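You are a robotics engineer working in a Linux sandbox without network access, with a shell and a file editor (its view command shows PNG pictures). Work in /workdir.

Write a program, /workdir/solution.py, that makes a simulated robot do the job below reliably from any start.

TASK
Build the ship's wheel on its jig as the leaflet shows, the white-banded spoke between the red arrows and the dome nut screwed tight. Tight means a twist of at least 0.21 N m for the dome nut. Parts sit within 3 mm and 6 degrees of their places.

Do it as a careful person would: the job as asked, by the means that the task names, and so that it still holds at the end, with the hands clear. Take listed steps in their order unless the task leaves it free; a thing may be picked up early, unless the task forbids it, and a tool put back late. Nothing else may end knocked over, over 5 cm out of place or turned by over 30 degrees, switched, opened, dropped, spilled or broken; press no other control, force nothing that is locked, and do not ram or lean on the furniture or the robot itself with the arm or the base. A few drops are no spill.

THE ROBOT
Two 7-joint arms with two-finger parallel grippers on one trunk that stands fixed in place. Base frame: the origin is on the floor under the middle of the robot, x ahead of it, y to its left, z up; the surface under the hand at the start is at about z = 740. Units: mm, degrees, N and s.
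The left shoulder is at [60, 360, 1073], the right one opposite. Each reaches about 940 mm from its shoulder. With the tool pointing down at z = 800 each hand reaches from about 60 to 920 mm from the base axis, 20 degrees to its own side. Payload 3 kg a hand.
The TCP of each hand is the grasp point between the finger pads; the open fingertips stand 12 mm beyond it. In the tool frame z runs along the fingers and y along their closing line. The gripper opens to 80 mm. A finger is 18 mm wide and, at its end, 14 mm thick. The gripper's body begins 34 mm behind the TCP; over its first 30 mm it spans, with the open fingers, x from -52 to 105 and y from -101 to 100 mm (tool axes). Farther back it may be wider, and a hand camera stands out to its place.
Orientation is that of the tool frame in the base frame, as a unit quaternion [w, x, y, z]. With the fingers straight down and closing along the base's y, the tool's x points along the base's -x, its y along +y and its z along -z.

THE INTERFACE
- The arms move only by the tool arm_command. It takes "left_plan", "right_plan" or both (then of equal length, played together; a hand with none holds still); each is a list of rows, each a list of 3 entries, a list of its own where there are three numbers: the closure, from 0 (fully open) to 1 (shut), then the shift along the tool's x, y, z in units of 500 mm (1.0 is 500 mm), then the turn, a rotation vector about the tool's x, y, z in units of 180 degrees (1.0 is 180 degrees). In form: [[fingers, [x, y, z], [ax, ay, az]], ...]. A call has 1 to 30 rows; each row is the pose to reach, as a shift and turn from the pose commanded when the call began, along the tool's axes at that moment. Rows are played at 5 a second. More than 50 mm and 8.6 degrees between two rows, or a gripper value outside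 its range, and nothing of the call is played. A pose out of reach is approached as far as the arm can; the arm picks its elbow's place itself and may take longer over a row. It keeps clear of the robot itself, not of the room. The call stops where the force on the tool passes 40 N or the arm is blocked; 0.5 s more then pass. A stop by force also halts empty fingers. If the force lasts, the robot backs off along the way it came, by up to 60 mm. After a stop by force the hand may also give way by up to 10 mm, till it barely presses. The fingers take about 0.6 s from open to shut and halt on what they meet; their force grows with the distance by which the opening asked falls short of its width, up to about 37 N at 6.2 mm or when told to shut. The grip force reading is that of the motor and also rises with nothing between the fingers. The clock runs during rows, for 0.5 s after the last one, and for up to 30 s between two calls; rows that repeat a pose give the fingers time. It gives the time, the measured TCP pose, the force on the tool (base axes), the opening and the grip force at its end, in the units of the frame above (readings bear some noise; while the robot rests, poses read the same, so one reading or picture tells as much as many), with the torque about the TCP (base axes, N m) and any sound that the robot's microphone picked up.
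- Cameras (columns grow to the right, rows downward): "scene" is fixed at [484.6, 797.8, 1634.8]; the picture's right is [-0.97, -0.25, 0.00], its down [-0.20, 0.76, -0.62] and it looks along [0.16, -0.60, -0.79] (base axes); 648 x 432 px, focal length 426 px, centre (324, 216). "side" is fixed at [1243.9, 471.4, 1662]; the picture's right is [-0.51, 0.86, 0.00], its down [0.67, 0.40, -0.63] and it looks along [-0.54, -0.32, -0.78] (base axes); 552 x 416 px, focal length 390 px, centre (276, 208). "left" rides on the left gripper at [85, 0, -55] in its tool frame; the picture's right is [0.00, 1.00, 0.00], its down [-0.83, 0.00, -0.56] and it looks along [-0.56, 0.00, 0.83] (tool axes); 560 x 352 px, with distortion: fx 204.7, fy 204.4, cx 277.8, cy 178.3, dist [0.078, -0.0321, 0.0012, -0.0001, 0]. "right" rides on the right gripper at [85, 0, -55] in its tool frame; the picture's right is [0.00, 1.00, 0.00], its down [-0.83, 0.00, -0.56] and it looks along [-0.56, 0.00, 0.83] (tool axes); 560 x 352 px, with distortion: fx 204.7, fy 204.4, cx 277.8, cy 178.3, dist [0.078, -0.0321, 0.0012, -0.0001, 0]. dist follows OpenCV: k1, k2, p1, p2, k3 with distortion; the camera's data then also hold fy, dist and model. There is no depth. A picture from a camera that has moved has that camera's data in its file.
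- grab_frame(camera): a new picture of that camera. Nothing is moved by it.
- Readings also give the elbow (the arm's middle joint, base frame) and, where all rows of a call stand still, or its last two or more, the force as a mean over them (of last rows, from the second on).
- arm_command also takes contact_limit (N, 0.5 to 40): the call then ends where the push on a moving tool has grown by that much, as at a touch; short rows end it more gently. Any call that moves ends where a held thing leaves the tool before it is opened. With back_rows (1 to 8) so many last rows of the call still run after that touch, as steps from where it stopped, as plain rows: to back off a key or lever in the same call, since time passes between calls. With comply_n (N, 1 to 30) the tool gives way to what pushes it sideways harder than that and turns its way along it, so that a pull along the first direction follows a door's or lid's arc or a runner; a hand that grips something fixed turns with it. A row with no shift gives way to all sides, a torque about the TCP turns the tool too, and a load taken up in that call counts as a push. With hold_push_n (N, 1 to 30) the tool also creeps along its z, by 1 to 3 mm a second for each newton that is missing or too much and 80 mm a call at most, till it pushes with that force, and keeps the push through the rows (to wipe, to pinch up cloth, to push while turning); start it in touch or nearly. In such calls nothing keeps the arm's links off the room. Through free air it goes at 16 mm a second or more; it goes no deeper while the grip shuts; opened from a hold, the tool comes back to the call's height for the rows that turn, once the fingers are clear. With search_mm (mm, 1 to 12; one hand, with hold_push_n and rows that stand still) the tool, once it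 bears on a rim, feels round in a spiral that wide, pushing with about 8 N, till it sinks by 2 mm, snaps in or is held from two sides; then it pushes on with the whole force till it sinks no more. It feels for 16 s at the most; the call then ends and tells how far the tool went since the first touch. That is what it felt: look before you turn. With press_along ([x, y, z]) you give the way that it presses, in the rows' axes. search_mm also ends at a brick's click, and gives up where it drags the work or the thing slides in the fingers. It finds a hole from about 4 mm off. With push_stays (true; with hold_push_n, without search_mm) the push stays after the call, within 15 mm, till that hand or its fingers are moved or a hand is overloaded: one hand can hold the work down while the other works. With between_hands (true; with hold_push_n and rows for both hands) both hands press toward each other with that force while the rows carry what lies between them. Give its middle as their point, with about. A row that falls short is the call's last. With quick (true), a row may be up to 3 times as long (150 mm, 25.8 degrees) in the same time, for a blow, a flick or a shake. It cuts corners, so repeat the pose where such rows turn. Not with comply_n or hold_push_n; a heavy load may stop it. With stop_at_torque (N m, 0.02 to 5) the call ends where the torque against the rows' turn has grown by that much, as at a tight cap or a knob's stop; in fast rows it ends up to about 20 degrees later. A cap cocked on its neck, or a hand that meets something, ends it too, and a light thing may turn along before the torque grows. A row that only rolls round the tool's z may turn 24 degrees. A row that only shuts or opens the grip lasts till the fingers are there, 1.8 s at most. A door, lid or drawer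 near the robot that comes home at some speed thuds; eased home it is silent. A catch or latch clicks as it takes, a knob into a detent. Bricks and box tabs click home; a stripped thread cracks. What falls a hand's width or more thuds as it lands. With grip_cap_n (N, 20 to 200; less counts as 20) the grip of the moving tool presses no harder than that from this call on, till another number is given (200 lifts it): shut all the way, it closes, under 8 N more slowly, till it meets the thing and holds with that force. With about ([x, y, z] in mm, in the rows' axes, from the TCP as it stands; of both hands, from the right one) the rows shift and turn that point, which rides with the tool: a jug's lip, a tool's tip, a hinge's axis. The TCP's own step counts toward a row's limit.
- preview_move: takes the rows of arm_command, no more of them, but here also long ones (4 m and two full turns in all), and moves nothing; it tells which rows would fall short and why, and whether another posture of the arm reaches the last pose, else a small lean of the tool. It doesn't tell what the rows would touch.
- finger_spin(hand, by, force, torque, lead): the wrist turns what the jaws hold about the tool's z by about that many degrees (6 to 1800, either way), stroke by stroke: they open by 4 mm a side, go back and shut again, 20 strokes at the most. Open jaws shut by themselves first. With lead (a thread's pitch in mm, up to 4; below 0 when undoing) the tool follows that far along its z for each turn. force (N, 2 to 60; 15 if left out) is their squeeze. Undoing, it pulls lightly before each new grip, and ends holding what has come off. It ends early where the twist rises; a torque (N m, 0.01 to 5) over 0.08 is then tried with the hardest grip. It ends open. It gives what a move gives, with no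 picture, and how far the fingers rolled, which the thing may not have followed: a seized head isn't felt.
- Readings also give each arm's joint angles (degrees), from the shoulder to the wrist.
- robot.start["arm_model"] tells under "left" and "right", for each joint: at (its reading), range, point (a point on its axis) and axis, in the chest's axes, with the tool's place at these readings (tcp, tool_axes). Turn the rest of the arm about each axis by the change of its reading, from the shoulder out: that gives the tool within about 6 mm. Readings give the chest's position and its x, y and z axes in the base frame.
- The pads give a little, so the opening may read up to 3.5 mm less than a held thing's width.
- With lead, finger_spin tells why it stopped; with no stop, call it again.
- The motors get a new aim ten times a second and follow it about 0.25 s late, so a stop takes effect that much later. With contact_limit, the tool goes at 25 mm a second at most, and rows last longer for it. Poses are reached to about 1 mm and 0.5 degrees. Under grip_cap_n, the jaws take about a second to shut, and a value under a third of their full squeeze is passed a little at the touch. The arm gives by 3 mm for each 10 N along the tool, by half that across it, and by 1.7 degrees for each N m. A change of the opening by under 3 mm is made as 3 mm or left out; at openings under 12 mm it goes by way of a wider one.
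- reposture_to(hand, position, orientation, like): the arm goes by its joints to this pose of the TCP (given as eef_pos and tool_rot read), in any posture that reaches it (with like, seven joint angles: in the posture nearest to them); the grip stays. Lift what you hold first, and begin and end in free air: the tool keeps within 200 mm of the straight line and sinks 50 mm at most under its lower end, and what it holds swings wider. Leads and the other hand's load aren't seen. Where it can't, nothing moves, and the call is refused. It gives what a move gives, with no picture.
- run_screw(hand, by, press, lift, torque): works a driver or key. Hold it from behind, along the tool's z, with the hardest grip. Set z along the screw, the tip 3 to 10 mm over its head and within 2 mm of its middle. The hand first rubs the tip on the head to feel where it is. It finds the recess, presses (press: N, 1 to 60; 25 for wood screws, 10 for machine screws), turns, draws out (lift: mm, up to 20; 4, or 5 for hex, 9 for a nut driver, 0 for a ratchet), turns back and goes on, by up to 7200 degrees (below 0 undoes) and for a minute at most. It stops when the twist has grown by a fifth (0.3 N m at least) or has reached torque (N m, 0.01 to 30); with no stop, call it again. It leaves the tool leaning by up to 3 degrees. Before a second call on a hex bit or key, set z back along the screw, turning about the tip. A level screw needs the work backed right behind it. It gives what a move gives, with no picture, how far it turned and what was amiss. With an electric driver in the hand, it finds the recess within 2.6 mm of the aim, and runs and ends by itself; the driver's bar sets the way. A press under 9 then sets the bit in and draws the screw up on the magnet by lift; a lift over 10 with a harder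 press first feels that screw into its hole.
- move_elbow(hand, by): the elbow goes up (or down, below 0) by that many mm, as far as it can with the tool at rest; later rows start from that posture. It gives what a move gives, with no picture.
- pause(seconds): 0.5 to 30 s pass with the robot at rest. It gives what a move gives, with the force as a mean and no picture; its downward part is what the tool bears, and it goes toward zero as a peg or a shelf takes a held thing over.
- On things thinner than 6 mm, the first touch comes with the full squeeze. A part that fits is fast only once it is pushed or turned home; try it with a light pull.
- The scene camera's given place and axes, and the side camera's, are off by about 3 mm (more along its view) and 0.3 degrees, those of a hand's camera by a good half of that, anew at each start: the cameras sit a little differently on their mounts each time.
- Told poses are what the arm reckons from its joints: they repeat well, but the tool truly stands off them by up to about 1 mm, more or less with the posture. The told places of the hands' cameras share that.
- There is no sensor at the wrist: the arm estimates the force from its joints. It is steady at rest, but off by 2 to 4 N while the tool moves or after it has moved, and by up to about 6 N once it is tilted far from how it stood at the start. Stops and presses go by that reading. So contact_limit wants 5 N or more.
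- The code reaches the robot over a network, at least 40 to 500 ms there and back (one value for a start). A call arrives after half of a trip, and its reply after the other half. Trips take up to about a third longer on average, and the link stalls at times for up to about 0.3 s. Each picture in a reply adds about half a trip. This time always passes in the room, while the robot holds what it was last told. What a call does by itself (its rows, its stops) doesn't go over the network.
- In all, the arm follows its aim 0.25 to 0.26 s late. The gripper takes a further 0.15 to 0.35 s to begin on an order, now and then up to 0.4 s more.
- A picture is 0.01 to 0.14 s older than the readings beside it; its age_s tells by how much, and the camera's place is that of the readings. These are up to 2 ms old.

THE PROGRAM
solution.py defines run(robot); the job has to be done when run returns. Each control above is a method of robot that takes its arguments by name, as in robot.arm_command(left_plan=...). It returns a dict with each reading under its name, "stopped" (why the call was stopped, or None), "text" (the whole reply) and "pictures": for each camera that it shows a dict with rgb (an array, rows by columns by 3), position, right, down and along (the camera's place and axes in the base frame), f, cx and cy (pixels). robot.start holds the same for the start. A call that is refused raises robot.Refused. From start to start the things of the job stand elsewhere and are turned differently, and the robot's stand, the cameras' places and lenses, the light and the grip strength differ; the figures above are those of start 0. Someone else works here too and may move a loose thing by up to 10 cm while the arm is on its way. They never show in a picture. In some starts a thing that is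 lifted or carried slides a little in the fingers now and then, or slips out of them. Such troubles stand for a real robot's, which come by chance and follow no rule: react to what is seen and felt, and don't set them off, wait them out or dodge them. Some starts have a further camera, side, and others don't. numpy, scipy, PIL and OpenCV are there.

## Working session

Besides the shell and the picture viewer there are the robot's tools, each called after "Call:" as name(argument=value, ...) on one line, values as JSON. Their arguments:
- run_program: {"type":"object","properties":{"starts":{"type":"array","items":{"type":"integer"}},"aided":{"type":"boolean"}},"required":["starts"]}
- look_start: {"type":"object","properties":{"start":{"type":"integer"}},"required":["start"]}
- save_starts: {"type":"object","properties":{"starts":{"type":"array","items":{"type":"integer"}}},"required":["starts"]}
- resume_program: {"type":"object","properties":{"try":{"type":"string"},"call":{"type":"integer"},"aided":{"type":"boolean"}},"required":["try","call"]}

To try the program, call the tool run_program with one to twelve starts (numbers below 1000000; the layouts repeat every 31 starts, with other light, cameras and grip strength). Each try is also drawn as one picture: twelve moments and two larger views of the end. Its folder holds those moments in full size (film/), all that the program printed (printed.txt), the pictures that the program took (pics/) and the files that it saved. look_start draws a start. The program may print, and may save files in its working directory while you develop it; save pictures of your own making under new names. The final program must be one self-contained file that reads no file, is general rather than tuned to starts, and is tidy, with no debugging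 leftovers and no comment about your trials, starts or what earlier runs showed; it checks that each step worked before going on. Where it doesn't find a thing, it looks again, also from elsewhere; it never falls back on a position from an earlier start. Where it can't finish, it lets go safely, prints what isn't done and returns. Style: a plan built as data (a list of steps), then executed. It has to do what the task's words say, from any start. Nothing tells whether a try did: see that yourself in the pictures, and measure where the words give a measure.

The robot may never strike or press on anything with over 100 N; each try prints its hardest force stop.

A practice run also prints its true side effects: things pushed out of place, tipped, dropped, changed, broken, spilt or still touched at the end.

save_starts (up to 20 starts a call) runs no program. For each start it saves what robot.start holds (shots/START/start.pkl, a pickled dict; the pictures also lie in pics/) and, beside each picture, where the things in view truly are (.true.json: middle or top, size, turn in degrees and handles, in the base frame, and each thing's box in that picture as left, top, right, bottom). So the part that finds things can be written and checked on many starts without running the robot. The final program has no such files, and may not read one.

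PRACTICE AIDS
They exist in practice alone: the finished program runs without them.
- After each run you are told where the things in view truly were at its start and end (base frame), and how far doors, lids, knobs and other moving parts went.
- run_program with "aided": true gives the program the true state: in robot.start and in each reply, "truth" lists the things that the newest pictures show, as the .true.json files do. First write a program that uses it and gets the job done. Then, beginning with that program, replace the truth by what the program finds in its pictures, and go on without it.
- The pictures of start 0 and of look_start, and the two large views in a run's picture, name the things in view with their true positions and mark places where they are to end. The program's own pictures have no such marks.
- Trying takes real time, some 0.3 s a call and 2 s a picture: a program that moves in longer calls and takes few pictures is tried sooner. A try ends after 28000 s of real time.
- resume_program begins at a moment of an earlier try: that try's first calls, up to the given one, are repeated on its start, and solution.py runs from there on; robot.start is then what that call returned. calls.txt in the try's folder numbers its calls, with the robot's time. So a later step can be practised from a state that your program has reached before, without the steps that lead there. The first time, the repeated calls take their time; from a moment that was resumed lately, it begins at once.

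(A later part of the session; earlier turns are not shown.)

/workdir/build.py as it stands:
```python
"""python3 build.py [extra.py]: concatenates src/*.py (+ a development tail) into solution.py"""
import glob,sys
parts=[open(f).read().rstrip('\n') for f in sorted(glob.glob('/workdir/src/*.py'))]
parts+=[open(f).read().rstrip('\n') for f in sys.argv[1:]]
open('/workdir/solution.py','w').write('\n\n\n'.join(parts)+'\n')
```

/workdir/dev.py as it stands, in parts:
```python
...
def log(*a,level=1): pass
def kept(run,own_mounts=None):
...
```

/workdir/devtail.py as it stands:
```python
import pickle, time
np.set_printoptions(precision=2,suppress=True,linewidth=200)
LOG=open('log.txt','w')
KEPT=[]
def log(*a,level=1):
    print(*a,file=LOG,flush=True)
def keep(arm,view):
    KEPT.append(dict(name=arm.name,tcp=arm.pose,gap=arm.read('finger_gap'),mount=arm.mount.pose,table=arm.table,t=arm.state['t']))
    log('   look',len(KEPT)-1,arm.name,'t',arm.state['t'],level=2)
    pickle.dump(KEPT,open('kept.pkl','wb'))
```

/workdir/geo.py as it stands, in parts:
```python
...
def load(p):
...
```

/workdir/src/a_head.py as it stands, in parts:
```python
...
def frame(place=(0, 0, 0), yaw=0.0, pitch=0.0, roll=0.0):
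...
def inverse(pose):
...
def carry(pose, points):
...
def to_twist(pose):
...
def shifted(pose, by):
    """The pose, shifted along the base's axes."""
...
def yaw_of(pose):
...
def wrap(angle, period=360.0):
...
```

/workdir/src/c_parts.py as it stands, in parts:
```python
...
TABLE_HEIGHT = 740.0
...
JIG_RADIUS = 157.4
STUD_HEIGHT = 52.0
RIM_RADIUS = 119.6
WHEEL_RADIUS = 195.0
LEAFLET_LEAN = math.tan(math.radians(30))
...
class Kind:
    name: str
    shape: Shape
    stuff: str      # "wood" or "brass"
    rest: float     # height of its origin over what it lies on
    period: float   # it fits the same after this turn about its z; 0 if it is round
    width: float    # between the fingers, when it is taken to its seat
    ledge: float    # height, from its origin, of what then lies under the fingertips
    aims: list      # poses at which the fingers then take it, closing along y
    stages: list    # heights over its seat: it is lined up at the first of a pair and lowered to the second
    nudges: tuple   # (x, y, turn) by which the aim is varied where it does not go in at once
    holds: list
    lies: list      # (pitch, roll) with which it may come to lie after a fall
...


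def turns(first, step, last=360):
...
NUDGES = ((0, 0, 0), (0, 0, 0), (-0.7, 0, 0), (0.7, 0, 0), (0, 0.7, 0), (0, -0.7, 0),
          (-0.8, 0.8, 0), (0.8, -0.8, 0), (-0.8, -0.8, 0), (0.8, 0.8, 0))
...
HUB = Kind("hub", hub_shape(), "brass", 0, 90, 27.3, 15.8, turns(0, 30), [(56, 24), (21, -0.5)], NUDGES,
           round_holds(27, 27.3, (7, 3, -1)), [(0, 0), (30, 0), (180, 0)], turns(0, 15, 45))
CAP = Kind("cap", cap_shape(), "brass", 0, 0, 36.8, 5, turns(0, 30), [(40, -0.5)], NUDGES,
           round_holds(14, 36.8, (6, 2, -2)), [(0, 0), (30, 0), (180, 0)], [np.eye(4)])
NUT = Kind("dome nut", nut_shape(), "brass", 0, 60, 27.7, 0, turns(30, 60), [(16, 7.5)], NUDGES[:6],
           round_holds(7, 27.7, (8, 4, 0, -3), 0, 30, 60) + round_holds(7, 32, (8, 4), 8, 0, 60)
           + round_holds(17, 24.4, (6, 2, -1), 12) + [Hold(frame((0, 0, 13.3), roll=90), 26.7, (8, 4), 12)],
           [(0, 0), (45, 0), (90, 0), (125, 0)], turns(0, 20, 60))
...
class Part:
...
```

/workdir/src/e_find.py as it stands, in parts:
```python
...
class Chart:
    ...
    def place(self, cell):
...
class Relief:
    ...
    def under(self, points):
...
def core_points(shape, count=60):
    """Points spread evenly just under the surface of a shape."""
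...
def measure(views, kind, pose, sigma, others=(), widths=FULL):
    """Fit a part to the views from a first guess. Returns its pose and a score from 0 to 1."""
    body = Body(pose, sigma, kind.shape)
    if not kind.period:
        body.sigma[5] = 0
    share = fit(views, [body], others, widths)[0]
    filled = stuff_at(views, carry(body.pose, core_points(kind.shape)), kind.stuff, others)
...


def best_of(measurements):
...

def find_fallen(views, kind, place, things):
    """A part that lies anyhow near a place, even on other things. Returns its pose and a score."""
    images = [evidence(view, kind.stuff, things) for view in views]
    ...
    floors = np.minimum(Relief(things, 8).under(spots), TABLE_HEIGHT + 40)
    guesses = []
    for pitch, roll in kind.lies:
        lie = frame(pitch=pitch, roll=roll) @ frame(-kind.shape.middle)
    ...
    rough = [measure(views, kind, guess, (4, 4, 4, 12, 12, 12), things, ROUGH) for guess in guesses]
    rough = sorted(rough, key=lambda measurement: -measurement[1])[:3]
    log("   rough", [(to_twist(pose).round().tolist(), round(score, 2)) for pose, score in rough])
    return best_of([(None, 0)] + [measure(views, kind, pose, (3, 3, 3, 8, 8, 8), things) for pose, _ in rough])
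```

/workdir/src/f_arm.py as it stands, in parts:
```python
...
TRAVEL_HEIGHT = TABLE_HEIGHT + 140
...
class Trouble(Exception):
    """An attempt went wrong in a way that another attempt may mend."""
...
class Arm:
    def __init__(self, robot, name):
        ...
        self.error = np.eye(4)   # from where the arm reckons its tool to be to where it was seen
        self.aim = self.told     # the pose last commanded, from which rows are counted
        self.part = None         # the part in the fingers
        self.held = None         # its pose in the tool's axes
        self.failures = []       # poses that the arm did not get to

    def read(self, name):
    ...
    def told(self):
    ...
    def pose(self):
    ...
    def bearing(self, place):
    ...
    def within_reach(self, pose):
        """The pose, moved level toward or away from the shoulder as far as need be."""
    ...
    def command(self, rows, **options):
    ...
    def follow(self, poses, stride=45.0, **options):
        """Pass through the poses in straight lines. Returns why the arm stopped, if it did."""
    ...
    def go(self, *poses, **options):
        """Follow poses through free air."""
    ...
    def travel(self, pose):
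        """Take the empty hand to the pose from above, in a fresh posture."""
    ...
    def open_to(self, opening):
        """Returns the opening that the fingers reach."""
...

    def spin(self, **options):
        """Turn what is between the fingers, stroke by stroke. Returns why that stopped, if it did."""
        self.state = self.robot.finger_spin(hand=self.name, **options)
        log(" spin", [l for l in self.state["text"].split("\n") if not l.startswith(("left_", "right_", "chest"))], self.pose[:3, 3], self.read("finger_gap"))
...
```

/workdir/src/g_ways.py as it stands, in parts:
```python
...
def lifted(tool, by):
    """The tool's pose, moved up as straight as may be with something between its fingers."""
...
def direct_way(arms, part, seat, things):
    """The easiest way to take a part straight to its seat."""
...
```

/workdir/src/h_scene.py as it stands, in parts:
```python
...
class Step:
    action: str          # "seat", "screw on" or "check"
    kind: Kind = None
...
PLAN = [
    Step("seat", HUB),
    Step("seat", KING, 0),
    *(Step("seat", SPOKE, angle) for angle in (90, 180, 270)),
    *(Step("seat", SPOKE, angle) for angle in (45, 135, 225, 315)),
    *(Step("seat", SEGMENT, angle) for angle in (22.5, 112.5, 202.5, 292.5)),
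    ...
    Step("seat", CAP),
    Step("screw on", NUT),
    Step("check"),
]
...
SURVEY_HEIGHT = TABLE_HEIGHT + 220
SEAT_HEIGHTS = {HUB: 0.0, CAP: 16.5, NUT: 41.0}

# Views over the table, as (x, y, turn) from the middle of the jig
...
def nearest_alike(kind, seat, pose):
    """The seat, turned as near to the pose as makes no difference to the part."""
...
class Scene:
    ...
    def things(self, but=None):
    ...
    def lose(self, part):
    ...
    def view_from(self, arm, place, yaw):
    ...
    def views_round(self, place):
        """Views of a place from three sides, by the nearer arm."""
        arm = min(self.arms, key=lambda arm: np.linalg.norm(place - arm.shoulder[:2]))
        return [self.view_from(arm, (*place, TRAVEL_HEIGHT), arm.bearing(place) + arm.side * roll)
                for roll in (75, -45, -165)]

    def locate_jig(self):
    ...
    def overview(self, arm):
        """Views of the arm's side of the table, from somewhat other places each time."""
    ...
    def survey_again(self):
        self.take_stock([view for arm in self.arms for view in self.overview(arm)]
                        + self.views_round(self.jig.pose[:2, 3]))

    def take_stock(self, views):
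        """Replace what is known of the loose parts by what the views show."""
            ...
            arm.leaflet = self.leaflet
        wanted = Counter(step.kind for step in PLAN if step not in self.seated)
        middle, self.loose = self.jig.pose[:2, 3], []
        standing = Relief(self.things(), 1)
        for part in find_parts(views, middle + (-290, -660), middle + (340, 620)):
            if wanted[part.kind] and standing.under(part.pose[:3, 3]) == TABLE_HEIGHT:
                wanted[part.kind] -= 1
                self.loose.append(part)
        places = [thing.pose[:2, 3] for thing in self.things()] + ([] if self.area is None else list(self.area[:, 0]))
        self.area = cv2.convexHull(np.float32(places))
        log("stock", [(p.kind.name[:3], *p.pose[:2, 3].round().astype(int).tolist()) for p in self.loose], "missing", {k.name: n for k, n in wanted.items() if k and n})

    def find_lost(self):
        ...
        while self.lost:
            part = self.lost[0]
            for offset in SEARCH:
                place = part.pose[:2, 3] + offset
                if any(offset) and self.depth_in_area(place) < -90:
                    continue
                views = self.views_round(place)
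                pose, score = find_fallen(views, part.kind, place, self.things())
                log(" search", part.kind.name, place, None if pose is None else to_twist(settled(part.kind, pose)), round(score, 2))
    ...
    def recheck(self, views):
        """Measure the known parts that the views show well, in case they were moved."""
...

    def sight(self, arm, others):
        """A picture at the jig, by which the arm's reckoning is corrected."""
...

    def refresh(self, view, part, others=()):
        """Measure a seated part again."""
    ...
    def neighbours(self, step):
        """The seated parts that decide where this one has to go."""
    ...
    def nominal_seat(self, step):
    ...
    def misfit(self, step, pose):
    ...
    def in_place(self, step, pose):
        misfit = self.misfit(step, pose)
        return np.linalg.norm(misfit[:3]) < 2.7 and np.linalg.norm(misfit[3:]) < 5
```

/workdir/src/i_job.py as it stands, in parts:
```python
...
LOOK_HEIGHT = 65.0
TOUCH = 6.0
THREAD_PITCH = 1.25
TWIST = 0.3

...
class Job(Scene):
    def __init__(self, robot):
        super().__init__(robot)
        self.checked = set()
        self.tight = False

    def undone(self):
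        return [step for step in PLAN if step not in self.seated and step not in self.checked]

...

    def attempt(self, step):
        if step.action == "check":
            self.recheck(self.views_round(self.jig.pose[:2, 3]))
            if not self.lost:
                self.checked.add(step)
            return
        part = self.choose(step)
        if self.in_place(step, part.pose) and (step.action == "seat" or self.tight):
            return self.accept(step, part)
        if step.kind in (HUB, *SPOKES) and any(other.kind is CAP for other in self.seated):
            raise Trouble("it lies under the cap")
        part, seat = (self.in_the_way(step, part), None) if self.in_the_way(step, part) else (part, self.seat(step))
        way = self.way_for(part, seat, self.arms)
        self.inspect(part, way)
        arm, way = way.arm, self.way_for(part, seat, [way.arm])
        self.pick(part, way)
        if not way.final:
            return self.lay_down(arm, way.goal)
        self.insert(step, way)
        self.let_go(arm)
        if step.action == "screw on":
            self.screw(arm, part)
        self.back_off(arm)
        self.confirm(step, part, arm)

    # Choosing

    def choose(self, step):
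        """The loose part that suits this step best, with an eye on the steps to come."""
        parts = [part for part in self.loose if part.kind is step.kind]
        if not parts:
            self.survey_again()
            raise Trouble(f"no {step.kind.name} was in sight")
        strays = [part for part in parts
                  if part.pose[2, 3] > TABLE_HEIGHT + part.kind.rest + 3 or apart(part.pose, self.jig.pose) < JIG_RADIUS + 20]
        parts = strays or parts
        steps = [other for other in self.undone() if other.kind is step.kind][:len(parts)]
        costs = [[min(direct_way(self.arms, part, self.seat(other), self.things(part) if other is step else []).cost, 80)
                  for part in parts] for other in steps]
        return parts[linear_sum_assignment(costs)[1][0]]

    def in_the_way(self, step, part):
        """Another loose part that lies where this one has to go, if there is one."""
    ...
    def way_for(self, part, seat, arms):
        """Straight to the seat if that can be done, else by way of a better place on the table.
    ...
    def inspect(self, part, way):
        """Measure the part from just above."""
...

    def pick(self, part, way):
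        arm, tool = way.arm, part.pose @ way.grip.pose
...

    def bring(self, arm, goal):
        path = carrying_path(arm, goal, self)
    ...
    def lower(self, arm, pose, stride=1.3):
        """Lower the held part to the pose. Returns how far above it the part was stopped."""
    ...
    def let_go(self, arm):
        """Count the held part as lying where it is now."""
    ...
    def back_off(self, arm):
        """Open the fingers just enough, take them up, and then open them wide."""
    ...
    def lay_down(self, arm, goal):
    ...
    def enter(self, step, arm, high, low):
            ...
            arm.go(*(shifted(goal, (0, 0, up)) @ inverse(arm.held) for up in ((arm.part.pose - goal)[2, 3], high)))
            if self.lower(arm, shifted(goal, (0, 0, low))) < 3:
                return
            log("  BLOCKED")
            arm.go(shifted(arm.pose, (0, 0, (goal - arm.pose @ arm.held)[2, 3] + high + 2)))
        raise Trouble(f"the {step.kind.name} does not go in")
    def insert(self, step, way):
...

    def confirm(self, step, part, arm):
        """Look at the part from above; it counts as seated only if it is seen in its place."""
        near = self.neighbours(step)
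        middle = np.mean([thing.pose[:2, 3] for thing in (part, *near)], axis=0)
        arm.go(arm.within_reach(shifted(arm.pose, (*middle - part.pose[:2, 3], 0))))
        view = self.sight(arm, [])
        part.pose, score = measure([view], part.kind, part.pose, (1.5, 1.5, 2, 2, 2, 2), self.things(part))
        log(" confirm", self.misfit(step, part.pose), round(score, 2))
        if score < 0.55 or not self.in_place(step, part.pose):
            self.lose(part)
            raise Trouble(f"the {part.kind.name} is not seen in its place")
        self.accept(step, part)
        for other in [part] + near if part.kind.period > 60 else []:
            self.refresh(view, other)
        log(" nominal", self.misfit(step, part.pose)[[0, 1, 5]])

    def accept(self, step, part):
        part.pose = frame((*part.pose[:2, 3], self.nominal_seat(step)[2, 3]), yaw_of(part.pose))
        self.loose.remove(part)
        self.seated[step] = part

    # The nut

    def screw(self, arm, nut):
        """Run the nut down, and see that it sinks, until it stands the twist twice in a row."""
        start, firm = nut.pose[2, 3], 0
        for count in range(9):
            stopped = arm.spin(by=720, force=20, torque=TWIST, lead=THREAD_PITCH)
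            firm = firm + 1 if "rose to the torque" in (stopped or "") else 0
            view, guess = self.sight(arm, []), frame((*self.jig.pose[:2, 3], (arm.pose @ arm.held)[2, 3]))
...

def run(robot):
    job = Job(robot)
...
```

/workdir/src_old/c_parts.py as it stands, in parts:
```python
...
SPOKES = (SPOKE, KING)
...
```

```bash
cd /workdir && grep -o "stopped in row 3[^]]*" runs/020_start22/printed.txt | head -2 && python3 - <<'E'
import re
def sub(f,a,b,n=1):
    s=open(f).read(); assert s.count(a)>=1,(f,a); 
    if n==1: assert s.count(a)==1,(f,a,s.count(a))
    open(f,'w').write(s.replace(a,b))
c='src/c_parts.py'
sub(c,'"brass", 0, 60, 27.7, 0, turns(30, 60), [(16, 7.5)], NUDGES[:6],','"brass", 0, 0, 27.7, 0, turns(30, 60), [(17, 8.5)], NUDGES[:6],')
sub(c,"it fits the same after this turn about its z; 0 if it is round","it fits the same after this turn about its z; 0 if it fits at any turn")
sub(c,"STUD_HEIGHT = 52.0\n","STUD_HEIGHT = 52.0\nTHREAD_PITCH = 1.5\n")
e='src/e_find.py'
sub(e,"""    if not kind.period:
        body.sigma[5] = 0
""","")
sub(e,'''def find_fallen(views, kind, place, things):
    """A part that lies anyhow near a place, even on other things. Returns its pose and a score."""''','''def find_fallen(views, kind, place, things, likely):
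    """A part that lies anyhow near a place, even on other things, or at one of the likely poses.
    Returns its pose and a score."""''')
sub(e,"    guesses = []\n    for pitch, roll in kind.lies:","    guesses = list(likely)\n    for pitch, roll in kind.lies:")
sub(e,"    rough = sorted(rough, key=lambda measurement: -measurement[1])[:3]\n","""    rough = [(pose, score) for pose, score in rough
             if carry(pose, core_points(kind.shape))[:, 2].min() > TABLE_HEIGHT - 1]
    rough = sorted(rough, key=lambda measurement: -measurement[1])[:3]
""")
f='src/f_arm.py'
sub(f,'''    def spin(self, **options):
        """Turn what is between the fingers, stroke by stroke. Returns why that stopped, if it did."""
        self.state = self.robot.finger_spin(hand=self.name, **options)''','''    def feel(self):
        """Press the held part down lightly and feel round in a spiral, till it sinks over its post."""
        self.command([np.zeros(6)] * 2, hold_push_n=8, search_mm=3, press_along=(-self.told[2, :3]).tolist())
        log("  feel", [l for l in self.state["text"].split("\\n") if l.startswith(("the ", "stopped"))])
        self.aim = self.told

    def spin(self, by, torque):
        """Screw the nut between the fingers down. Returns whether it stood the torque."""
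        self.state = self.robot.finger_spin(hand=self.name, by=by, force=20, torque=torque, lead=THREAD_PITCH)''')
sub(f,'''        self.aim = self.told
        return self.state["stopped"]

    def look''','''        self.aim = self.told
        return "rose to the torque" in (self.state["stopped"] or "")

    def look''')
h='src/h_scene.py'
sub(h,'# "seat", "screw on" or "check"','# "seat", "start", "tighten" or "check"')
sub(h,'    Step("screw on", NUT),\n','    Step("start", NUT),\n    Step("tighten", NUT),\n')
sub(h,'SEAT_HEIGHTS = {HUB: 0.0, CAP: 16.5, NUT: 41.0}\n','SEAT_HEIGHTS = {HUB: 0.0, CAP: 16.5, NUT: 40.0}\nTHREAD_LEFT = 5.5   # by which the nut may stand over its seat once it is started\n')
sub(h,'''        return [self.view_from(arm, (*place, TRAVEL_HEIGHT), arm.bearing(place) + arm.side * roll)
                for roll in (75, -45, -165)]
''','''        return [self.align(self.view_from(arm, (*place, TRAVEL_HEIGHT), arm.bearing(place) + arm.side * roll))
                for roll in (75, -45, -165)]

    def align(self, view, others=()):
        """Correct the camera's place by the jig, if the view shows that well."""
        view.told.sigma[:] = (0.7, 0.7, 0.7, 0.1, 0.1, 0.1)
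        share = fit([view], [self.jig], [*self.things(self.jig), *others], (2, *FINE))[0]
        view.told.sigma[:] = 0
        view.told.twist *= share > 0.4
        log("  sight", round(share, 2), view.told.twist)
        return view

    def sight(self, arm, others=()):
        """A picture at the jig, by which the arm's reckoning is corrected."""
        view = self.align(arm.look(), others)
        arm.error = view.told.pose @ inverse(view.told.prior)
        return view
''')
s=open(h).read()
i=s.rindex('    def sight(self, arm, others):');j=s.index('    def refresh')
open(h,'w').write(s[:i]+s[j:])
sub(h,'''        self.take_stock([view for arm in self.arms for view in self.overview(arm)]
                        + self.views_round(self.jig.pose[:2, 3]))
''','''        """Look over the whole table anew; what is not on it is then looked for on the jig."""
        self.take_stock([view for arm in self.arms for view in self.overview(arm)]
                        + self.views_round(self.jig.pose[:2, 3]))
        self.lost += [Part(kind, self.jig.pose) for kind in self.missing().elements()]

    def missing(self):
        return (Counter(step.kind for step in PLAN if step.action in ("seat", "start"))
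                - Counter(part.kind for part in (*self.seated.values(), *self.loose)))
''')
sub(h,'''        wanted = Counter(step.kind for step in PLAN if step not in self.seated)
''','')
sub(h,'''            if wanted[part.kind] and standing.under(part.pose[:3, 3]) == TABLE_HEIGHT:
                wanted[part.kind] -= 1
''','''            if part.kind in self.missing() and standing.under(part.pose[:3, 3]) == TABLE_HEIGHT:
''')
sub(h,'{k.name: n for k, n in wanted.items() if k and n}','{k.name: n for k, n in self.missing().items()}')
sub(h,'''            part = self.lost[0]
''','''            part = self.lost[0]
            likely = [part.pose]
            if part.kind in SEAT_HEIGHTS:
                likely += [self.jig.pose @ frame((0, 0, SEAT_HEIGHTS[part.kind] + up)) @ twin
                           for up in (0, 5, 10) for twin in part.kind.twins]
''')
sub(h,"find_fallen(views, part.kind, place, self.things())","find_fallen(views, part.kind, place, self.things(), likely)")
sub(h,'''        misfit = self.misfit(step, pose)
        return np.linalg.norm(misfit[:3]) < 2.7 and np.linalg.norm(misfit[3:]) < 5''','''        misfit = self.misfit(step, pose)
        if step.action == "start":
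            misfit[2] = max(misfit[2] - THREAD_LEFT, 0)
        return np.linalg.norm(misfit[:3]) < 3 and np.linalg.norm(misfit[3:]) < 5.5''')
j='src/i_job.py'
sub(j,"THREAD_PITCH = 1.25\n","")
sub(j,"        self.checked = set()\n        self.tight = False\n","        self.passed = set()   # steps done that place no part\n")
sub(j,"step not in self.checked]","step not in self.passed]")
s=open(j).read()
a=s.index('    def attempt(self, step):');b=s.index('    # Choosing')
s=s[:a]+'''    def attempt(self, step):
        {"seat": self.fit_part, "start": self.fit_part, "tighten": self.tighten, "check": self.check}[step.action](step)

    def check(self, step):
        self.recheck(self.views_round(self.jig.pose[:2, 3]))
        if not self.lost:
            self.passed.add(step)

    def fit_part(self, step):
        """Take a part to its seat, or do what has to come first: clear the seat, or lay the part better."""
        part = self.choose(step)
        if self.in_place(step, part.pose):
            return self.accept(step, part)
        if step.kind in (HUB, *SPOKES) and any(other.kind is CAP for other in self.seated):
            raise Trouble("its seat lies under the cap")
        hindrance = self.in_the_way(step, part)
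        part, seat = (hindrance, None) if hindrance else (part, self.seat(step))
        way = self.way_for(part, seat, self.arms)
        self.inspect(part, way)
        arm, way = way.arm, self.way_for(part, seat, [way.arm])
        self.pick(part, way)
        if not way.final:
            return self.lay_down(arm, way.goal)
        self.insert(step, way)
        self.let_go(arm)
        if step.action == "start":
            arm.spin(720, TWIST)
            part.pose = shifted(part.pose, (0, 0, -2 * THREAD_PITCH))
        self.confirm(step, part, arm)
        self.accept(step, part)

    def tighten(self, step):
        """Run the nut down till it stands the twist twice in a row, and see that it is down."""
        nut = next(part for part in self.seated.values() if part.kind is NUT)
        way = direct_way(self.arms, nut, nut.pose, self.things(nut))
        if way.cost == math.inf:
            self.lose(nut)
            raise Trouble("there is no way to the dome nut")
        self.inspect(nut, way)
        self.reach(nut, way)
        firm = any(way.arm.spin(1800, TWIST) and way.arm.spin(90, TWIST) for _ in range(3))
        nut.pose = shifted(nut.pose, (0, 0, (self.seat(step) - nut.pose)[2, 3]))
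        self.confirm(step, nut, way.arm)
        if not firm:
            raise Trouble("the dome nut does not get tight")
        self.passed.add(step)

'''+s[b:]
a=s.index('    def pick(self, part, way):');b=s.index('    def bring(')
s=s[:a]+'''    def reach(self, part, way):
        """Bring the open fingers down round the part."""
        arm, tool = way.arm, part.pose @ way.grip.pose
        above = arm.within_reach(lifted(tool, LOOK_HEIGHT))
        if np.linalg.norm(to_twist(inverse(arm.pose) @ tool)[3:]) > 25:
            arm.travel(above)
        arm.open_to(way.grip.width + SPARE_OPENING)
        arm.go(above, lifted(tool, 32))
        stopped = arm.follow([tool], stride=5, contact_limit=10)
        log(" down", stopped, to_twist(inverse(tool) @ arm.pose), arm.read("force"), arm.read("finger_gap"))
        if stopped:
            self.miss(part, way)

    def pick(self, part, way):
        arm = way.arm
        self.reach(part, way)
        if abs(arm.open_to(0) - way.grip.width) > 4.5:
            self.miss(part, way)
        log(" gap", arm.read("finger_gap"), arm.read("grip_force"))
        self.loose.remove(part)
        arm.part, arm.held = part, inverse(way.grip.pose)

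    def miss(self, part, way):
        way.arm.failures.append(part.pose @ way.grip.pose)
        self.lose(part)
        raise Trouble(f"the fingers did not get hold of the {part.kind.name}")

'''+s[b:]
a=s.index('    def confirm(self');b=s.index('def run(robot)')
s=s[:a]+'''    def confirm(self, step, part, arm):
        """Back off and look at the part from above; it has to be seen in its place."""
        self.back_off(arm)
        near = self.neighbours(step)
        middle = np.mean([thing.pose[:2, 3] for thing in (part, *near)], axis=0)
        arm.go(arm.within_reach(shifted(arm.pose, (*middle - part.pose[:2, 3], 0))))
        view = self.sight(arm)
        part.pose, score = best_of(measure([view], part.kind, part.pose @ twin, (1.5, 1.5, 2, 2, 2, 2 + 8 * (part.kind is NUT)), self.things(part))
                                   for twin in (NUT.twins if part.kind is NUT else [np.eye(4)]))
        log(" confirm", self.misfit(step, part.pose), round(score, 2))
        if score < 0.5 or not self.in_place(step, part.pose):
            self.lose(part)
            raise Trouble(f"the {part.kind.name} is not seen in its place")
        part.pose = self.levelled_in(step, part.pose)
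        for other in [part] + near if part.kind.period else []:
            self.refresh(view, other)
        log(" nominal", self.misfit(step, part.pose)[[0, 1, 5]])

    def levelled_in(self, step, pose):
        """A measured pose, made level and as high as its seat; the nut's height is as measured."""
        return frame((*pose[:2, 3], (pose if step.kind is NUT else self.nominal_seat(step))[2, 3]), yaw_of(pose))

    def accept(self, step, part):
        part.pose = self.levelled_in(step, part.pose)
        self.loose.remove(part)
        self.seated[step] = part


'''+s[b:]
open(j,'w').write(s)
sub(j,'''            if self.lower(arm, shifted(goal, (0, 0, low))) < 3:
                return
            log("  BLOCKED")
''','''            short = self.lower(arm, shifted(goal, (0, 0, low)))
            if short > 2.5 and step.kind.stuff == "brass":
                arm.feel()
                short = (arm.pose @ arm.held - goal)[2, 3] - low
                log("  FELT", round(short, 1))
            if short < 2.5:
                return
            log("  BLOCKED")
''')
E
sed -i "s/'STEP|TROUBLE|BLOCK|/'STEP|TROUBLE|BLOCK|FELT|/; s/STEP (seat|screw on) the/STEP (seat|start) the/" R; grep -h "lower" runs/019_*/log.txt runs/018*/log.txt | awk '{gsub(/\[/,"[ ");print}' | python3 -c "
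import sys,re
import numpy as np
z=[(float(re.findall(r'-?[\d.]+',l)[2])) for l in sys.stdin]
print(np.histogram(z,bins=[-5,0,.5,1,1.5,2,2.5,3,4,6,10,40]))"
```

```text
stopped in row 3 (left hand): it sank and bears again, or is held from two sides; the commanded pose is now the measured one'
(array([19, 23, 17, 27,  2,  1,  0,  2,  8,  2,  8]), array([-5. ,  0. ,  0.5,  1. ,  1.5,  2. ,  2.5,  3. ,  4. ,  6. , 10. ,
       40. ]))
```

```bash
cd /workdir && cat > d13.py <<'E'
from dev import *
import re
for run in ('019_start4','019_start10','019_start22'):
    K=pickle.load(open(f'runs/{run}/kept.pkl','rb'))
    L=open(f'runs/{run}/log.txt').read().split('\n');last=None
    for l in L:
        m=re.search(r'look (\d+)',l)
        if m: last=int(m.group(1))
        if l.startswith('  nut ['):
            y=float(l.split('[')[1].split(']')[0].split()[5])
            print(run,last,round(y,1),round(wrap(y-yaw_of(K[last]['tcp'])-30,60),1))
E
python3 d13.py | head -20
```

```text
019_start4 87 0.1 -0.1
019_start4 88 60.5 0.6
019_start4 89 -0.8 0.2
019_start4 90 44.6 -0.8
019_start4 91 42.9 0.0
019_start4 153 0.3 0.1
019_start4 154 -0.5 -0.0
019_start4 155 -0.7 0.4
019_start4 156 45.8 -0.3
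019_start4 157 43.4 0.7
019_start4 187 0.7 0.1
019_start4 188 0.2 0.0
019_start4 189 0.2 0.4
019_start4 190 44.3 -0.0
019_start4 191 42.7 0.6
019_start4 228 59.3 -0.1
019_start4 229 13.1 14.0
019_start4 230 46.5 18.4
019_start10 87 -0.7 -0.0
019_start10 88 -0.1 0.6
```

```bash
cd /workdir && cat > ed.py <<'E'
def sub(f,a,b,n=1):
    f='/workdir/src/'+[x for x in __import__('os').listdir('/workdir/src') if x.startswith(f) and x.endswith('.py')][0]
    s=open(f).read(); assert s.count(a)>=1,(f,a)
    if n==1: assert s.count(a)==1,(f,a,s.count(a))
    open(f,'w').write(s.replace(a,b))
def span(f,a,b,new):
    f='/workdir/src/'+[x for x in __import__('os').listdir('/workdir/src') if x.startswith(f) and x.endswith('.py')][0]
    s=open(f).read(); assert s.count(a)==1,(f,a,s.count(a))
    i=s.index(a);j=s.index(b,i+1) if b else len(s)
    open(f,'w').write(s[:i]+new+s[j:])
E
python3 - <<'E'
from ed import *
sub('i','''        self.let_go(arm)
        if step.action == "start":
            arm.spin(720, TWIST)
            part.pose = shifted(part.pose, (0, 0, -2 * THREAD_PITCH))
        self.confirm(step, part, arm)''','''        if step.action == "start":
            arm.spin(720, TWIST)
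        self.let_go(arm)
        self.confirm(step, part, arm)''')
sub('i','''        nut.pose = shifted(nut.pose, (0, 0, (self.seat(step) - nut.pose)[2, 3]))
''','''        nut.pose = nearest_alike(NUT, self.seat(step), way.arm.pose @ inverse(way.grip.pose))
''')
span('i','        part.pose, score = best_of(measure([view], part.kind, part.pose @ twin','        log(" confirm"','''        part.pose, score = measure([view], part.kind, part.pose, (1.5, 1.5, 2, 2, 2, 2), self.things(part))
''')
E
python3 build.py devtail.py && python3 -c "import solution" && python3 p3.py x 4 10 22 | tail -5
```

```text
Traceback (most recent call last):
  File "/workdir/p3.py", line 78, in <module>
    try: j.build();j.finish()
         ~~~~~~~^^
  File "/workdir/src/i_job.py", line 35, in build
    self.attempt(step)
    ~~~~~~~~~~~~^^^^^^
  File "/workdir/p3.py", line 51, in attempt
    def attempt(s,step): s.cur=step;super().attempt(step)
                                    ~~~~~~~~~~~~~~~^^^^^^
  File "/workdir/src/i_job.py", line 51, in attempt
    {"seat": self.fit_part, "start": self.fit_part, "tighten": self.tighten, "check": self.check}[step.action](step)
    ~~~~~~~~~~~~~~~~~~~~~~~~~~~~~~~~~~~~~~~~~~~~~~~~~~~~~~~~~~~~~~~~~~~~~~~~~~~~~~~~~~~~~~~~~~~~~~~~~~~~~~~~~~^^^^^^
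  File "/workdir/src/i_job.py", line 78, in fit_part
    self.accept(step, part)
    ~~~~~~~~~~~^^^^^^^^^^^^
  File "/workdir/src/i_job.py", line 290, in accept
    self.loose.remove(part)
    ~~~~~~~~~~~~~~~~~^^^^^^
ValueError: list.remove(x): x not in list
```

Call:
run_program(starts=[22,15,25])

```text
start 22: the program ran to its end; ended at 1200 s after 514 calls; force stops 0; side effects: none; picture: runs/022_start22/film.png
truly, at the start (base frame, mm): wheel hub middle [912.0, -220.0, 758.0], turned -104.0 degrees; wheel spoke middle [781.0, 373.0, 751.0], turned 86.0 degrees; rim segment middle [590.0, -402.0, 750.0], turned -102.0 degrees; wheel spoke middle [638.0, 346.0, 751.0], turned -88.0 degrees; rim segment middle [779.0, -144.0, 750.0], turned -177.0 degrees; king spoke middle [687.0, 369.0, 751.0], turned 87.0 degrees; rim segment middle [514.0, -319.0, 750.0], turned 13.0 degrees; wheel spoke middle [881.0, 341.0, 751.0], turned 90.0 degrees; rim segment middle [584.0, -289.0, 750.0], turned 1.0 degrees; wheel spoke middle [550.0, 368.0, 751.0], turned -86.0 degrees; rim segment middle [586.0, -176.0, 750.0], turned -163.0 degrees; wheel spoke middle [735.0, 398.0, 751.0], turned -90.0 degrees; rim segment middle [685.0, -359.0, 750.0], turned 10.0 degrees; wheel spoke middle [836.0, 359.0, 751.0], turned -91.0 degrees; rim segment middle [673.0, -165.0, 750.0], turned -49.0 degrees; wheel spoke middle [598.0, 414.0, 751.0], turned 90.0 degrees
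truly, at the end (base frame, mm): wheel hub middle [735.0, 70.0, 770.0], turned -90.0 degrees; wheel spoke middle [809.0, 143.0, 763.0], turned 45.0 degrees; rim segment middle [690.0, -38.0, 762.0], turned -112.0 degrees; wheel spoke middle [661.0, -3.0, 763.0], turned -135.0 degrees; rim segment middle [626.0, 25.0, 762.0], turned -158.0 degrees; king spoke middle [839.0, 70.0, 763.0], turned 0.0 degrees; rim segment middle [843.0, 25.0, 762.0], turned -22.0 degrees; wheel spoke middle [662.0, 143.0, 763.0], turned 135.0 degrees; rim segment middle [691.0, 178.0, 762.0], turned 112.0 degrees; wheel spoke middle [735.0, -34.0, 763.0], turned -90.0 degrees; rim segment middle [780.0, 177.0, 762.0], turned 67.0 degrees; wheel spoke middle [632.0, 69.0, 763.0], turned 180.0 degrees; rim segment middle [627.0, 114.0, 762.0], turned 158.0 degrees; wheel spoke middle [808.0, -3.0, 763.0], turned -45.0 degrees; rim segment middle [779.0, -39.0, 762.0], turned -67.0 degrees; wheel spoke middle [736.0, 173.0, 763.0], turned 90.0 degrees
seat the spoke at 270 degrees: the spoke slipped out of the fingers

start 15: the program ran to its end; ended at 1037 s after 477 calls; force stops 0; side effects: none; picture: runs/022_start15/film.png
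truly, at the start (base frame, mm): wheel hub middle [796.0, -208.0, 758.0], turned -104.0 degrees; wheel spoke middle [780.0, 364.0, 751.0], turned 90.0 degrees; rim segment middle [553.0, -166.0, 750.0], turned 2.0 degrees; wheel spoke middle [643.0, 357.0, 751.0], turned -89.0 degrees; rim segment middle [608.0, -348.0, 750.0], turned -39.0 degrees; king spoke middle [685.0, 346.0, 751.0], turned 89.0 degrees; rim segment middle [624.0, -224.0, 750.0], turned -3.0 degrees; wheel spoke middle [897.0, 320.0, 751.0], turned 104.0 degrees; rim segment middle [588.0, -451.0, 750.0], turned 63.0 degrees; wheel spoke middle [545.0, 347.0, 751.0], turned -86.0 degrees; rim segment middle [706.0, -246.0, 750.0], turned 9.0 degrees; wheel spoke middle [729.0, 310.0, 751.0], turned -93.0 degrees; rim segment middle [731.0, -444.0, 750.0], turned 105.0 degrees; wheel spoke middle [824.0, 293.0, 751.0], turned 91.0 degrees; rim segment middle [918.0, -301.0, 750.0], turned -91.0 degrees; wheel spoke middle [597.0, 352.0, 751.0], turned 91.0 degrees
truly, at the end (base frame, mm): wheel hub middle [735.0, 20.0, 770.0], turned -90.0 degrees; wheel spoke middle [808.0, 93.0, 763.0], turned 45.0 degrees; rim segment middle [780.0, 128.0, 762.0], turned 68.0 degrees; wheel spoke middle [661.0, -53.0, 763.0], turned -135.0 degrees; rim segment middle [690.0, -88.0, 762.0], turned -112.0 degrees; king spoke middle [838.0, 20.0, 763.0], turned 0.0 degrees; rim segment middle [842.0, 64.0, 762.0], turned 22.0 degrees; wheel spoke middle [808.0, -53.0, 763.0], turned -45.0 degrees; rim segment middle [626.0, 64.0, 762.0], turned 158.0 degrees; wheel spoke middle [631.0, 20.0, 763.0], turned -180.0 degrees; rim segment middle [779.0, -88.0, 762.0], turned -68.0 degrees; wheel spoke middle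 [735.0, -83.0, 763.0], turned -90.0 degrees; rim segment middle [627.0, -25.0, 762.0], turned -157.0 degrees; wheel spoke middle [662.0, 93.0, 763.0], turned 135.0 degrees; rim segment middle [843.0, -25.0, 762.0], turned -22.0 degrees; wheel spoke middle [734.0, 124.0, 763.0], turned 90.0 degrees
seat the hub: the hub slipped out of the fingers
seat the hub: the hub is no longer where it was
seat the segment at 202.5 degrees: the segment slipped out of the fingers

start 25: the program ran to its end; ended at 955 s after 457 calls; force stops 0; side effects: none; picture: runs/022_start25/film.png
truly, at the start (base frame, mm): wheel hub middle [591.0, -202.0, 758.0], turned 177.0 degrees; wheel spoke middle [585.0, 400.0, 751.0], turned 88.0 degrees; rim segment middle [487.0, -330.0, 750.0], turned -1.0 degrees; wheel spoke middle [450.0, 387.0, 751.0], turned -89.0 degrees; rim segment middle [357.0, -268.0, 750.0], turned 98.0 degrees; king spoke middle [492.0, 403.0, 751.0], turned 90.0 degrees; rim segment middle [390.0, -188.0, 750.0], turned 26.0 degrees; wheel spoke middle [736.0, 437.0, 751.0], turned 107.0 degrees; rim segment middle [617.0, -411.0, 750.0], turned -14.0 degrees; wheel spoke middle [350.0, 334.0, 751.0], turned -94.0 degrees; rim segment middle [699.0, -186.0, 750.0], turned 81.0 degrees; wheel spoke middle [537.0, 395.0, 751.0], turned -93.0 degrees; rim segment middle [543.0, -312.0, 750.0], turned 0.0 degrees; wheel spoke middle [649.0, 403.0, 751.0], turned -86.0 degrees; rim segment middle [482.0, -202.0, 750.0], turned 8.0 degrees; wheel spoke middle [395.0, 455.0, 751.0], turned 89.0 degrees
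truly, at the end (base frame, mm): wheel hub middle [535.0, 70.0, 770.0], turned -180.0 degrees; wheel spoke middle [608.0, 143.0, 763.0], turned 45.0 degrees; rim segment middle [491.0, 178.0, 762.0], turned 113.0 degrees; wheel spoke middle [462.0, -3.0, 763.0], turned -135.0 degrees; rim segment middle [427.0, 25.0, 762.0], turned -158.0 degrees; king spoke middle [639.0, 70.0, 763.0], turned 0.0 degrees; rim segment middle [428.0, 114.0, 762.0], turned 157.0 degrees; wheel spoke middle [609.0, -3.0, 763.0], turned -45.0 degrees; rim segment middle [580.0, 178.0, 762.0], turned 68.0 degrees; wheel spoke middle [535.0, -34.0, 763.0], turned -90.0 degrees; rim segment middle [643.0, 25.0, 762.0], turned -23.0 degrees; wheel spoke middle [432.0, 70.0, 763.0], turned -180.0 degrees; rim segment middle [579.0, -39.0, 762.0], turned -67.0 degrees; wheel spoke middle [462.0, 143.0, 763.0], turned 135.0 degrees; rim segment middle [644.0, 114.0, 762.0], turned 22.0 degrees; wheel spoke middle [535.0, 174.0, 763.0], turned 90.0 degrees
seat the spoke at 315 degrees: no spoke was in sight
seat the segment at 292.5 degrees: the segment slipped out of the fingers
seat the segment at 157.5 degrees: the fingers did not get hold of the segment
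```

```bash
cd /workdir && ./R 022; for s in 22 15 25; do ./L 022_start$s "STEP start" 170 | grep -v -E "recheck (spoke|segment|white)|sight|path|brought"; done
```

```text
== runs/022_start15
hub;TROUBLE the hub slipped out of the fingers;hub;DROPPED hub [739.75 4.37 814.3 0.03 0.12 88.98] jig [ 3.27 -14.27 62.3 ]; search hub [739.75 4.37] [750.94 -30.23 752. 0. 0. 42.57] 0.89;TROUBLE the hub is no longer where it was;hub; search hub [750.94 -30.23] [813.51 -13.84 752. 0. 0. -3.01] 0.91;s0;s90;s180;s270;s45;s135;s225; BLOCKED;s315; RELAY left 73; RELAY left 74;s315; search spoke [619.73 219.86] [620.84 217.09 751. 0. 0. 14.54] 0.93;g22.5; BLOCKED; BLOCKED;g112.5;g202.5;TROUBLE the segment slipped out of the fingers;g202.5;DROPPED segment [ 658.38 -392.93 780.8 -0.09 0.44 84.15] jig [ -78.31 -411.53 28.8 ]; search segment [ 658.38 -392.93] [ 620.14 -437.95 750. 0. 0. 75.62] 0.91;g292.5;g67.5;g157.5;g247.5;g337.5;chk;cap;dome nut; FELT 0.9;STEP tighten the dome nut;chk;END [];
== runs/022_start22
hub;s0; BLOCKED;s90;s180;s270;TROUBLE the spoke slipped out of the fingers;s270;DROPPED spoke [597.59 194.6 786.3 -0.13 0.13 -94.13] jig [-138.42 124.42 34.3 ]; search spoke [597.59 194.6 ] [618.59 255.4 750.48 -63.97 75.24 -76.85] 0.88;s45; RELAY left 40; RELAY left 39;s45; search spoke [700.25 380.3 ] [701.04 380.1 751. 0. 0. 89.77] 0.88;s135; RELAY right 66; RELAY right 66;s135; search spoke [ 659.82 -279.74] [ 659.17 -278.56 751. -0. -0. -129.45] 0.91;s225; RELAY right 4; RELAY right 4;s225; search dome nut [580.1 -99.8] [580.3 -98.61 740. 0. 0. 39.85] 0.86;s315;g22.5; RELAY right 43; RELAY right 43;g22.5; search segment [ 659.81 -240.1 ] [ 660.33 -239.06 750. 0. 0. 49.04] 0.87; slid[ 0.23 1.71 -2.54 3.73 0.74 -0.41]; BLOCKED; slid[ 0.62 -1.46 4.22 -5.56 -1.06 -0.07];g112.5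;g202.5;g292.5;g67.5; BLOCKED; BLOCKED;g157.5;g247.5;g337.5;chk;cap;dome nut; FELT 0.3;STEP tighten the dome nut;chk;END [];
== runs/022_start25
hub;MISSING {'spoke': 1};s0;s90;s180;s270;s45;s135; slid[ 0.17 -0.03 -4.65 0.37 -0.31 -0.1 ];s225;s315;TROUBLE no spoke was in sight;s315;g22.5;g112.5;g202.5;g292.5;TROUBLE the segment slipped out of the fingers;g292.5;DROPPED segment [ 588.01 -114.31 792.5 -0. -0.17 -56.06] jig [ 53.78 -184.2 40.5 ]; search segment [ 588.01 -114.31] [ 599.12 -176.39 750. 0. 0. -33.5 ] 0.9;g67.5;g157.5;TROUBLE the fingers did not get hold of the segment;g157.5; search segment [ 698.72 -183.21] [ 788.23 -188.2 750. 0. 0. 79.74] 0.91;g247.5;g337.5;chk;cap; FELT 5.0; BLOCKED; slid[-0.12 -0.46 -3.62 -0.43 0.16 1.66];dome nut; FELT 0.6;STEP tighten the dome nut;chk;END [];
STEP start the dome nut
 way left 0 final [580.18 -98.43] lean 0 [ 89.  39. -67.] [ 78.  50. -67.]
 inspect [-1.54 -0.66 -0.11  0.    0.   -0.95] 0.74
 way left 0 final [579.47 -99.94] lean 0 [ 89.  39. -68.] [ 78.  50. -67.]
 down None [ 0.05  0.33 -0.51  0.09  0.07 -0.12] [0.5, -0.5, 0.6] 34.4
 gap 27.6 44.9
  held [ 1.11  0.57  1.09  0.88 -1.14 -0.65] 0.7 [np.float64(0.7), np.float64(0.33), np.float64(0.7), np.float64(0.7), np.float64(0.7)] 
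  lower STOP [ 0.59  0.48  3.92  0.12  0.02 -0.07] [0.9, 1.7, -1.7]
  feel ['the left tool went since the first touch: [0.0, 0.0, -0.2]']
  FELT 0.3
 spin ['t: 1035.1', 'fingers rolled: 720.0', 'strokes: 6'] [735.49  70.08 813.36] 42.8
 confirm [ 0.62  0.61  5.82  1.2  -1.    0.01] 0.67
 nominal [ 0.62  0.61 -0.  ]
STEP tighten the dome nut
 inspect [-1.38 -0.15 -0.19  0.    0.    0.12] 0.71
 down None [-0.12  0.31 -0.47  0.    0.16  0.07] [1.2, 0.5, -2.2] 34.4
 spin ['t: 1115.7', 'fingers rolled: 1040.0', 'strokes: 7'] [734.6  69.  810. ] 42.8
 spin ['t: 1163.9', 'fingers rolled: 414.0', 'strokes: 5', 'stopped: the twist at the wrist rose to the torque asked for'] [734.8  69.5 808.4] 42.8
 spin ['t: 1177.0', 'fingers rolled: 0.0', 'strokes: 2', 'stopped: the twist at the wrist rose to the torque asked for'] [734.7  69.5 808.4] 42.8
 confirm [ 0.58  0.12 -0.38  0.48 -1.31  0.01] 0.68
 nominal [0.58 0.12 0.  ]
STEP check the wheel
   recheck cap 0.0 [-0.35  0.46  0.34  0.11  0.   -0.  ] 0.88
   recheck dome nut 0.0 [-0.03 -0.21 -0.66 -0.93 -0.02 -0.  ] 0.67
END []
STEP start the dome nut
 way left 1 final [556.08 -80.03] lean 0 [ 98.  35. -24.] [ 69.  54. -33.]
 inspect [ 0.45  2.12  0.33  0.    0.   -1.08] 0.87
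 way left 0 final [555.6  -77.92] lean 0 [ 99.  35. -25.] [ 69.  54. -33.]
 down None [ 0.1  -0.18  0.2   0.16  0.03 -0.13] [-0.8, 0.9, 2.4] 35.2
 gap 27.8 25.6
  held [-0.29  1.16  1.14  1.46  0.19 -0.79] 0.88 [] 
  lower STOP [ 0.37 -0.62  5.53 -0.16  0.06 -0.  ] [-0.9, 1.8, 1.7]
  feel ['the left tool went since the first touch: [-1.3, 2.1, -4.5]', 'stopped in row 2 (left hand): it sank and bears again, or is held from two sides; the commanded po
  FELT 0.9
 spin ['t: 882.1', 'fingers rolled: 720.0', 'strokes: 6'] [736.59  18.75 811.82] 42.6
 confirm [-0.11  0.86  6.36  0.6   0.66 -0.  ] 0.86
 nominal [-0.11  0.86  0.  ]
STEP tighten the dome nut
 inspect [0.12 1.36 0.22 0.   0.   0.62] 0.88
 down None [-0.12  0.04 -0.02  0.    0.    0.04] [-2.1, 1.5, 3.6] 34.6
 spin ['t: 959.0', 'fingers rolled: 1070.0', 'strokes: 7'] [735.   20.3 807.7] 42.6
 spin ['t: 1004.1', 'fingers rolled: 388.0', 'strokes: 5', 'stopped: the twist at the wrist rose to the torque asked for'] [735.2  20.3 806.4] 42.6
 spin ['t: 1016.4', 'fingers rolled: 0.0', 'strokes: 2', 'stopped: the twist at the wrist rose to the torque asked for'] [735.2  20.3 806.4] 42.6
 confirm [ 0.07  0.77  0.35  0.38 -0.18  0.  ] 0.9
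 nominal [0.07 0.77 0.  ]
STEP check the wheel
   recheck cap 0.0 [ 0.21  0.11  0.48  0.2   0.01 -0.  ] 0.92
   recheck dome nut 0.0 [ 0.05 -0.01 -0.52 -0.25 -0.22 -0.  ] 0.84
END []
STEP start the dome nut
 way left 3 final [ 354.78 -102.36] lean 0 [125.  21. -18.] [125.  27. -29.]
 inspect [0.38 0.19 0.06 0.   0.   1.79] 0.83
 way left 4 final [ 355.1  -102.08] lean 0 [125.  21. -16.] [125.  27. -29.]
 down None [-0.21  0.66  0.18 -0.16 -0.02  0.01] [-0.1, -0.1, -0.1] 34.4
 gap 27.5 23.1
  held [ 0.    1.07  0.27  0.93 -0.31  0.07] 0.85 [] 
  lower STOP [0.35 0.15 4.75 0.14 0.1  0.  ] [-0.9, -0.1, 0.0]
  feel ['the left tool went since the first touch: [-0.5, 0.4, -3.9]', 'stopped in row 2 (left hand): it sank and bears again, or is held from two sides; the commanded po
  FELT 0.6
 spin ['t: 802.1', 'fingers rolled: 720.0', 'strokes: 5'] [534.12  70.45 814.1 ] 42.6
 confirm [ 0.3   0.13  5.4   0.37 -0.99  0.  ] 0.83
 nominal [0.3  0.13 0.  ]
STEP tighten the dome nut
 inspect [-0.24  0.05  0.82  0.    0.   -0.89] 0.84
 down None [-0.03 -0.04  0.42 -0.1   0.06  0.06] [0.0, 0.6, 0.1] 34.7
 spin ['t: 882.6', 'fingers rolled: 1100.0', 'strokes: 7'] [534.6  69.9 809.8] 42.6
 spin ['t: 918.6', 'fingers rolled: 312.0', 'strokes: 4', 'stopped: the twist at the wrist rose to the torque asked for'] [535.   69.7 809. ] 42.7
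 spin ['t: 930.6', 'fingers rolled: 1.0', 'strokes: 2', 'stopped: the twist at the wrist rose to the torque asked for'] [535.3  69.6 809. ] 42.6
 confirm [ 0.28 -1.16  1.25 -0.34  0.26  0.  ] 0.87
 nominal [ 0.28 -1.16 -0.  ]
STEP check the wheel
   recheck cap 0.0 [ 0.1  -0.11  0.42  0.18 -0.06  0.  ] 0.92
   recheck dome nut 0.0 [ 0.05 -0.15 -0.55 -0.08  0.42  0.  ] 0.79
END []
```

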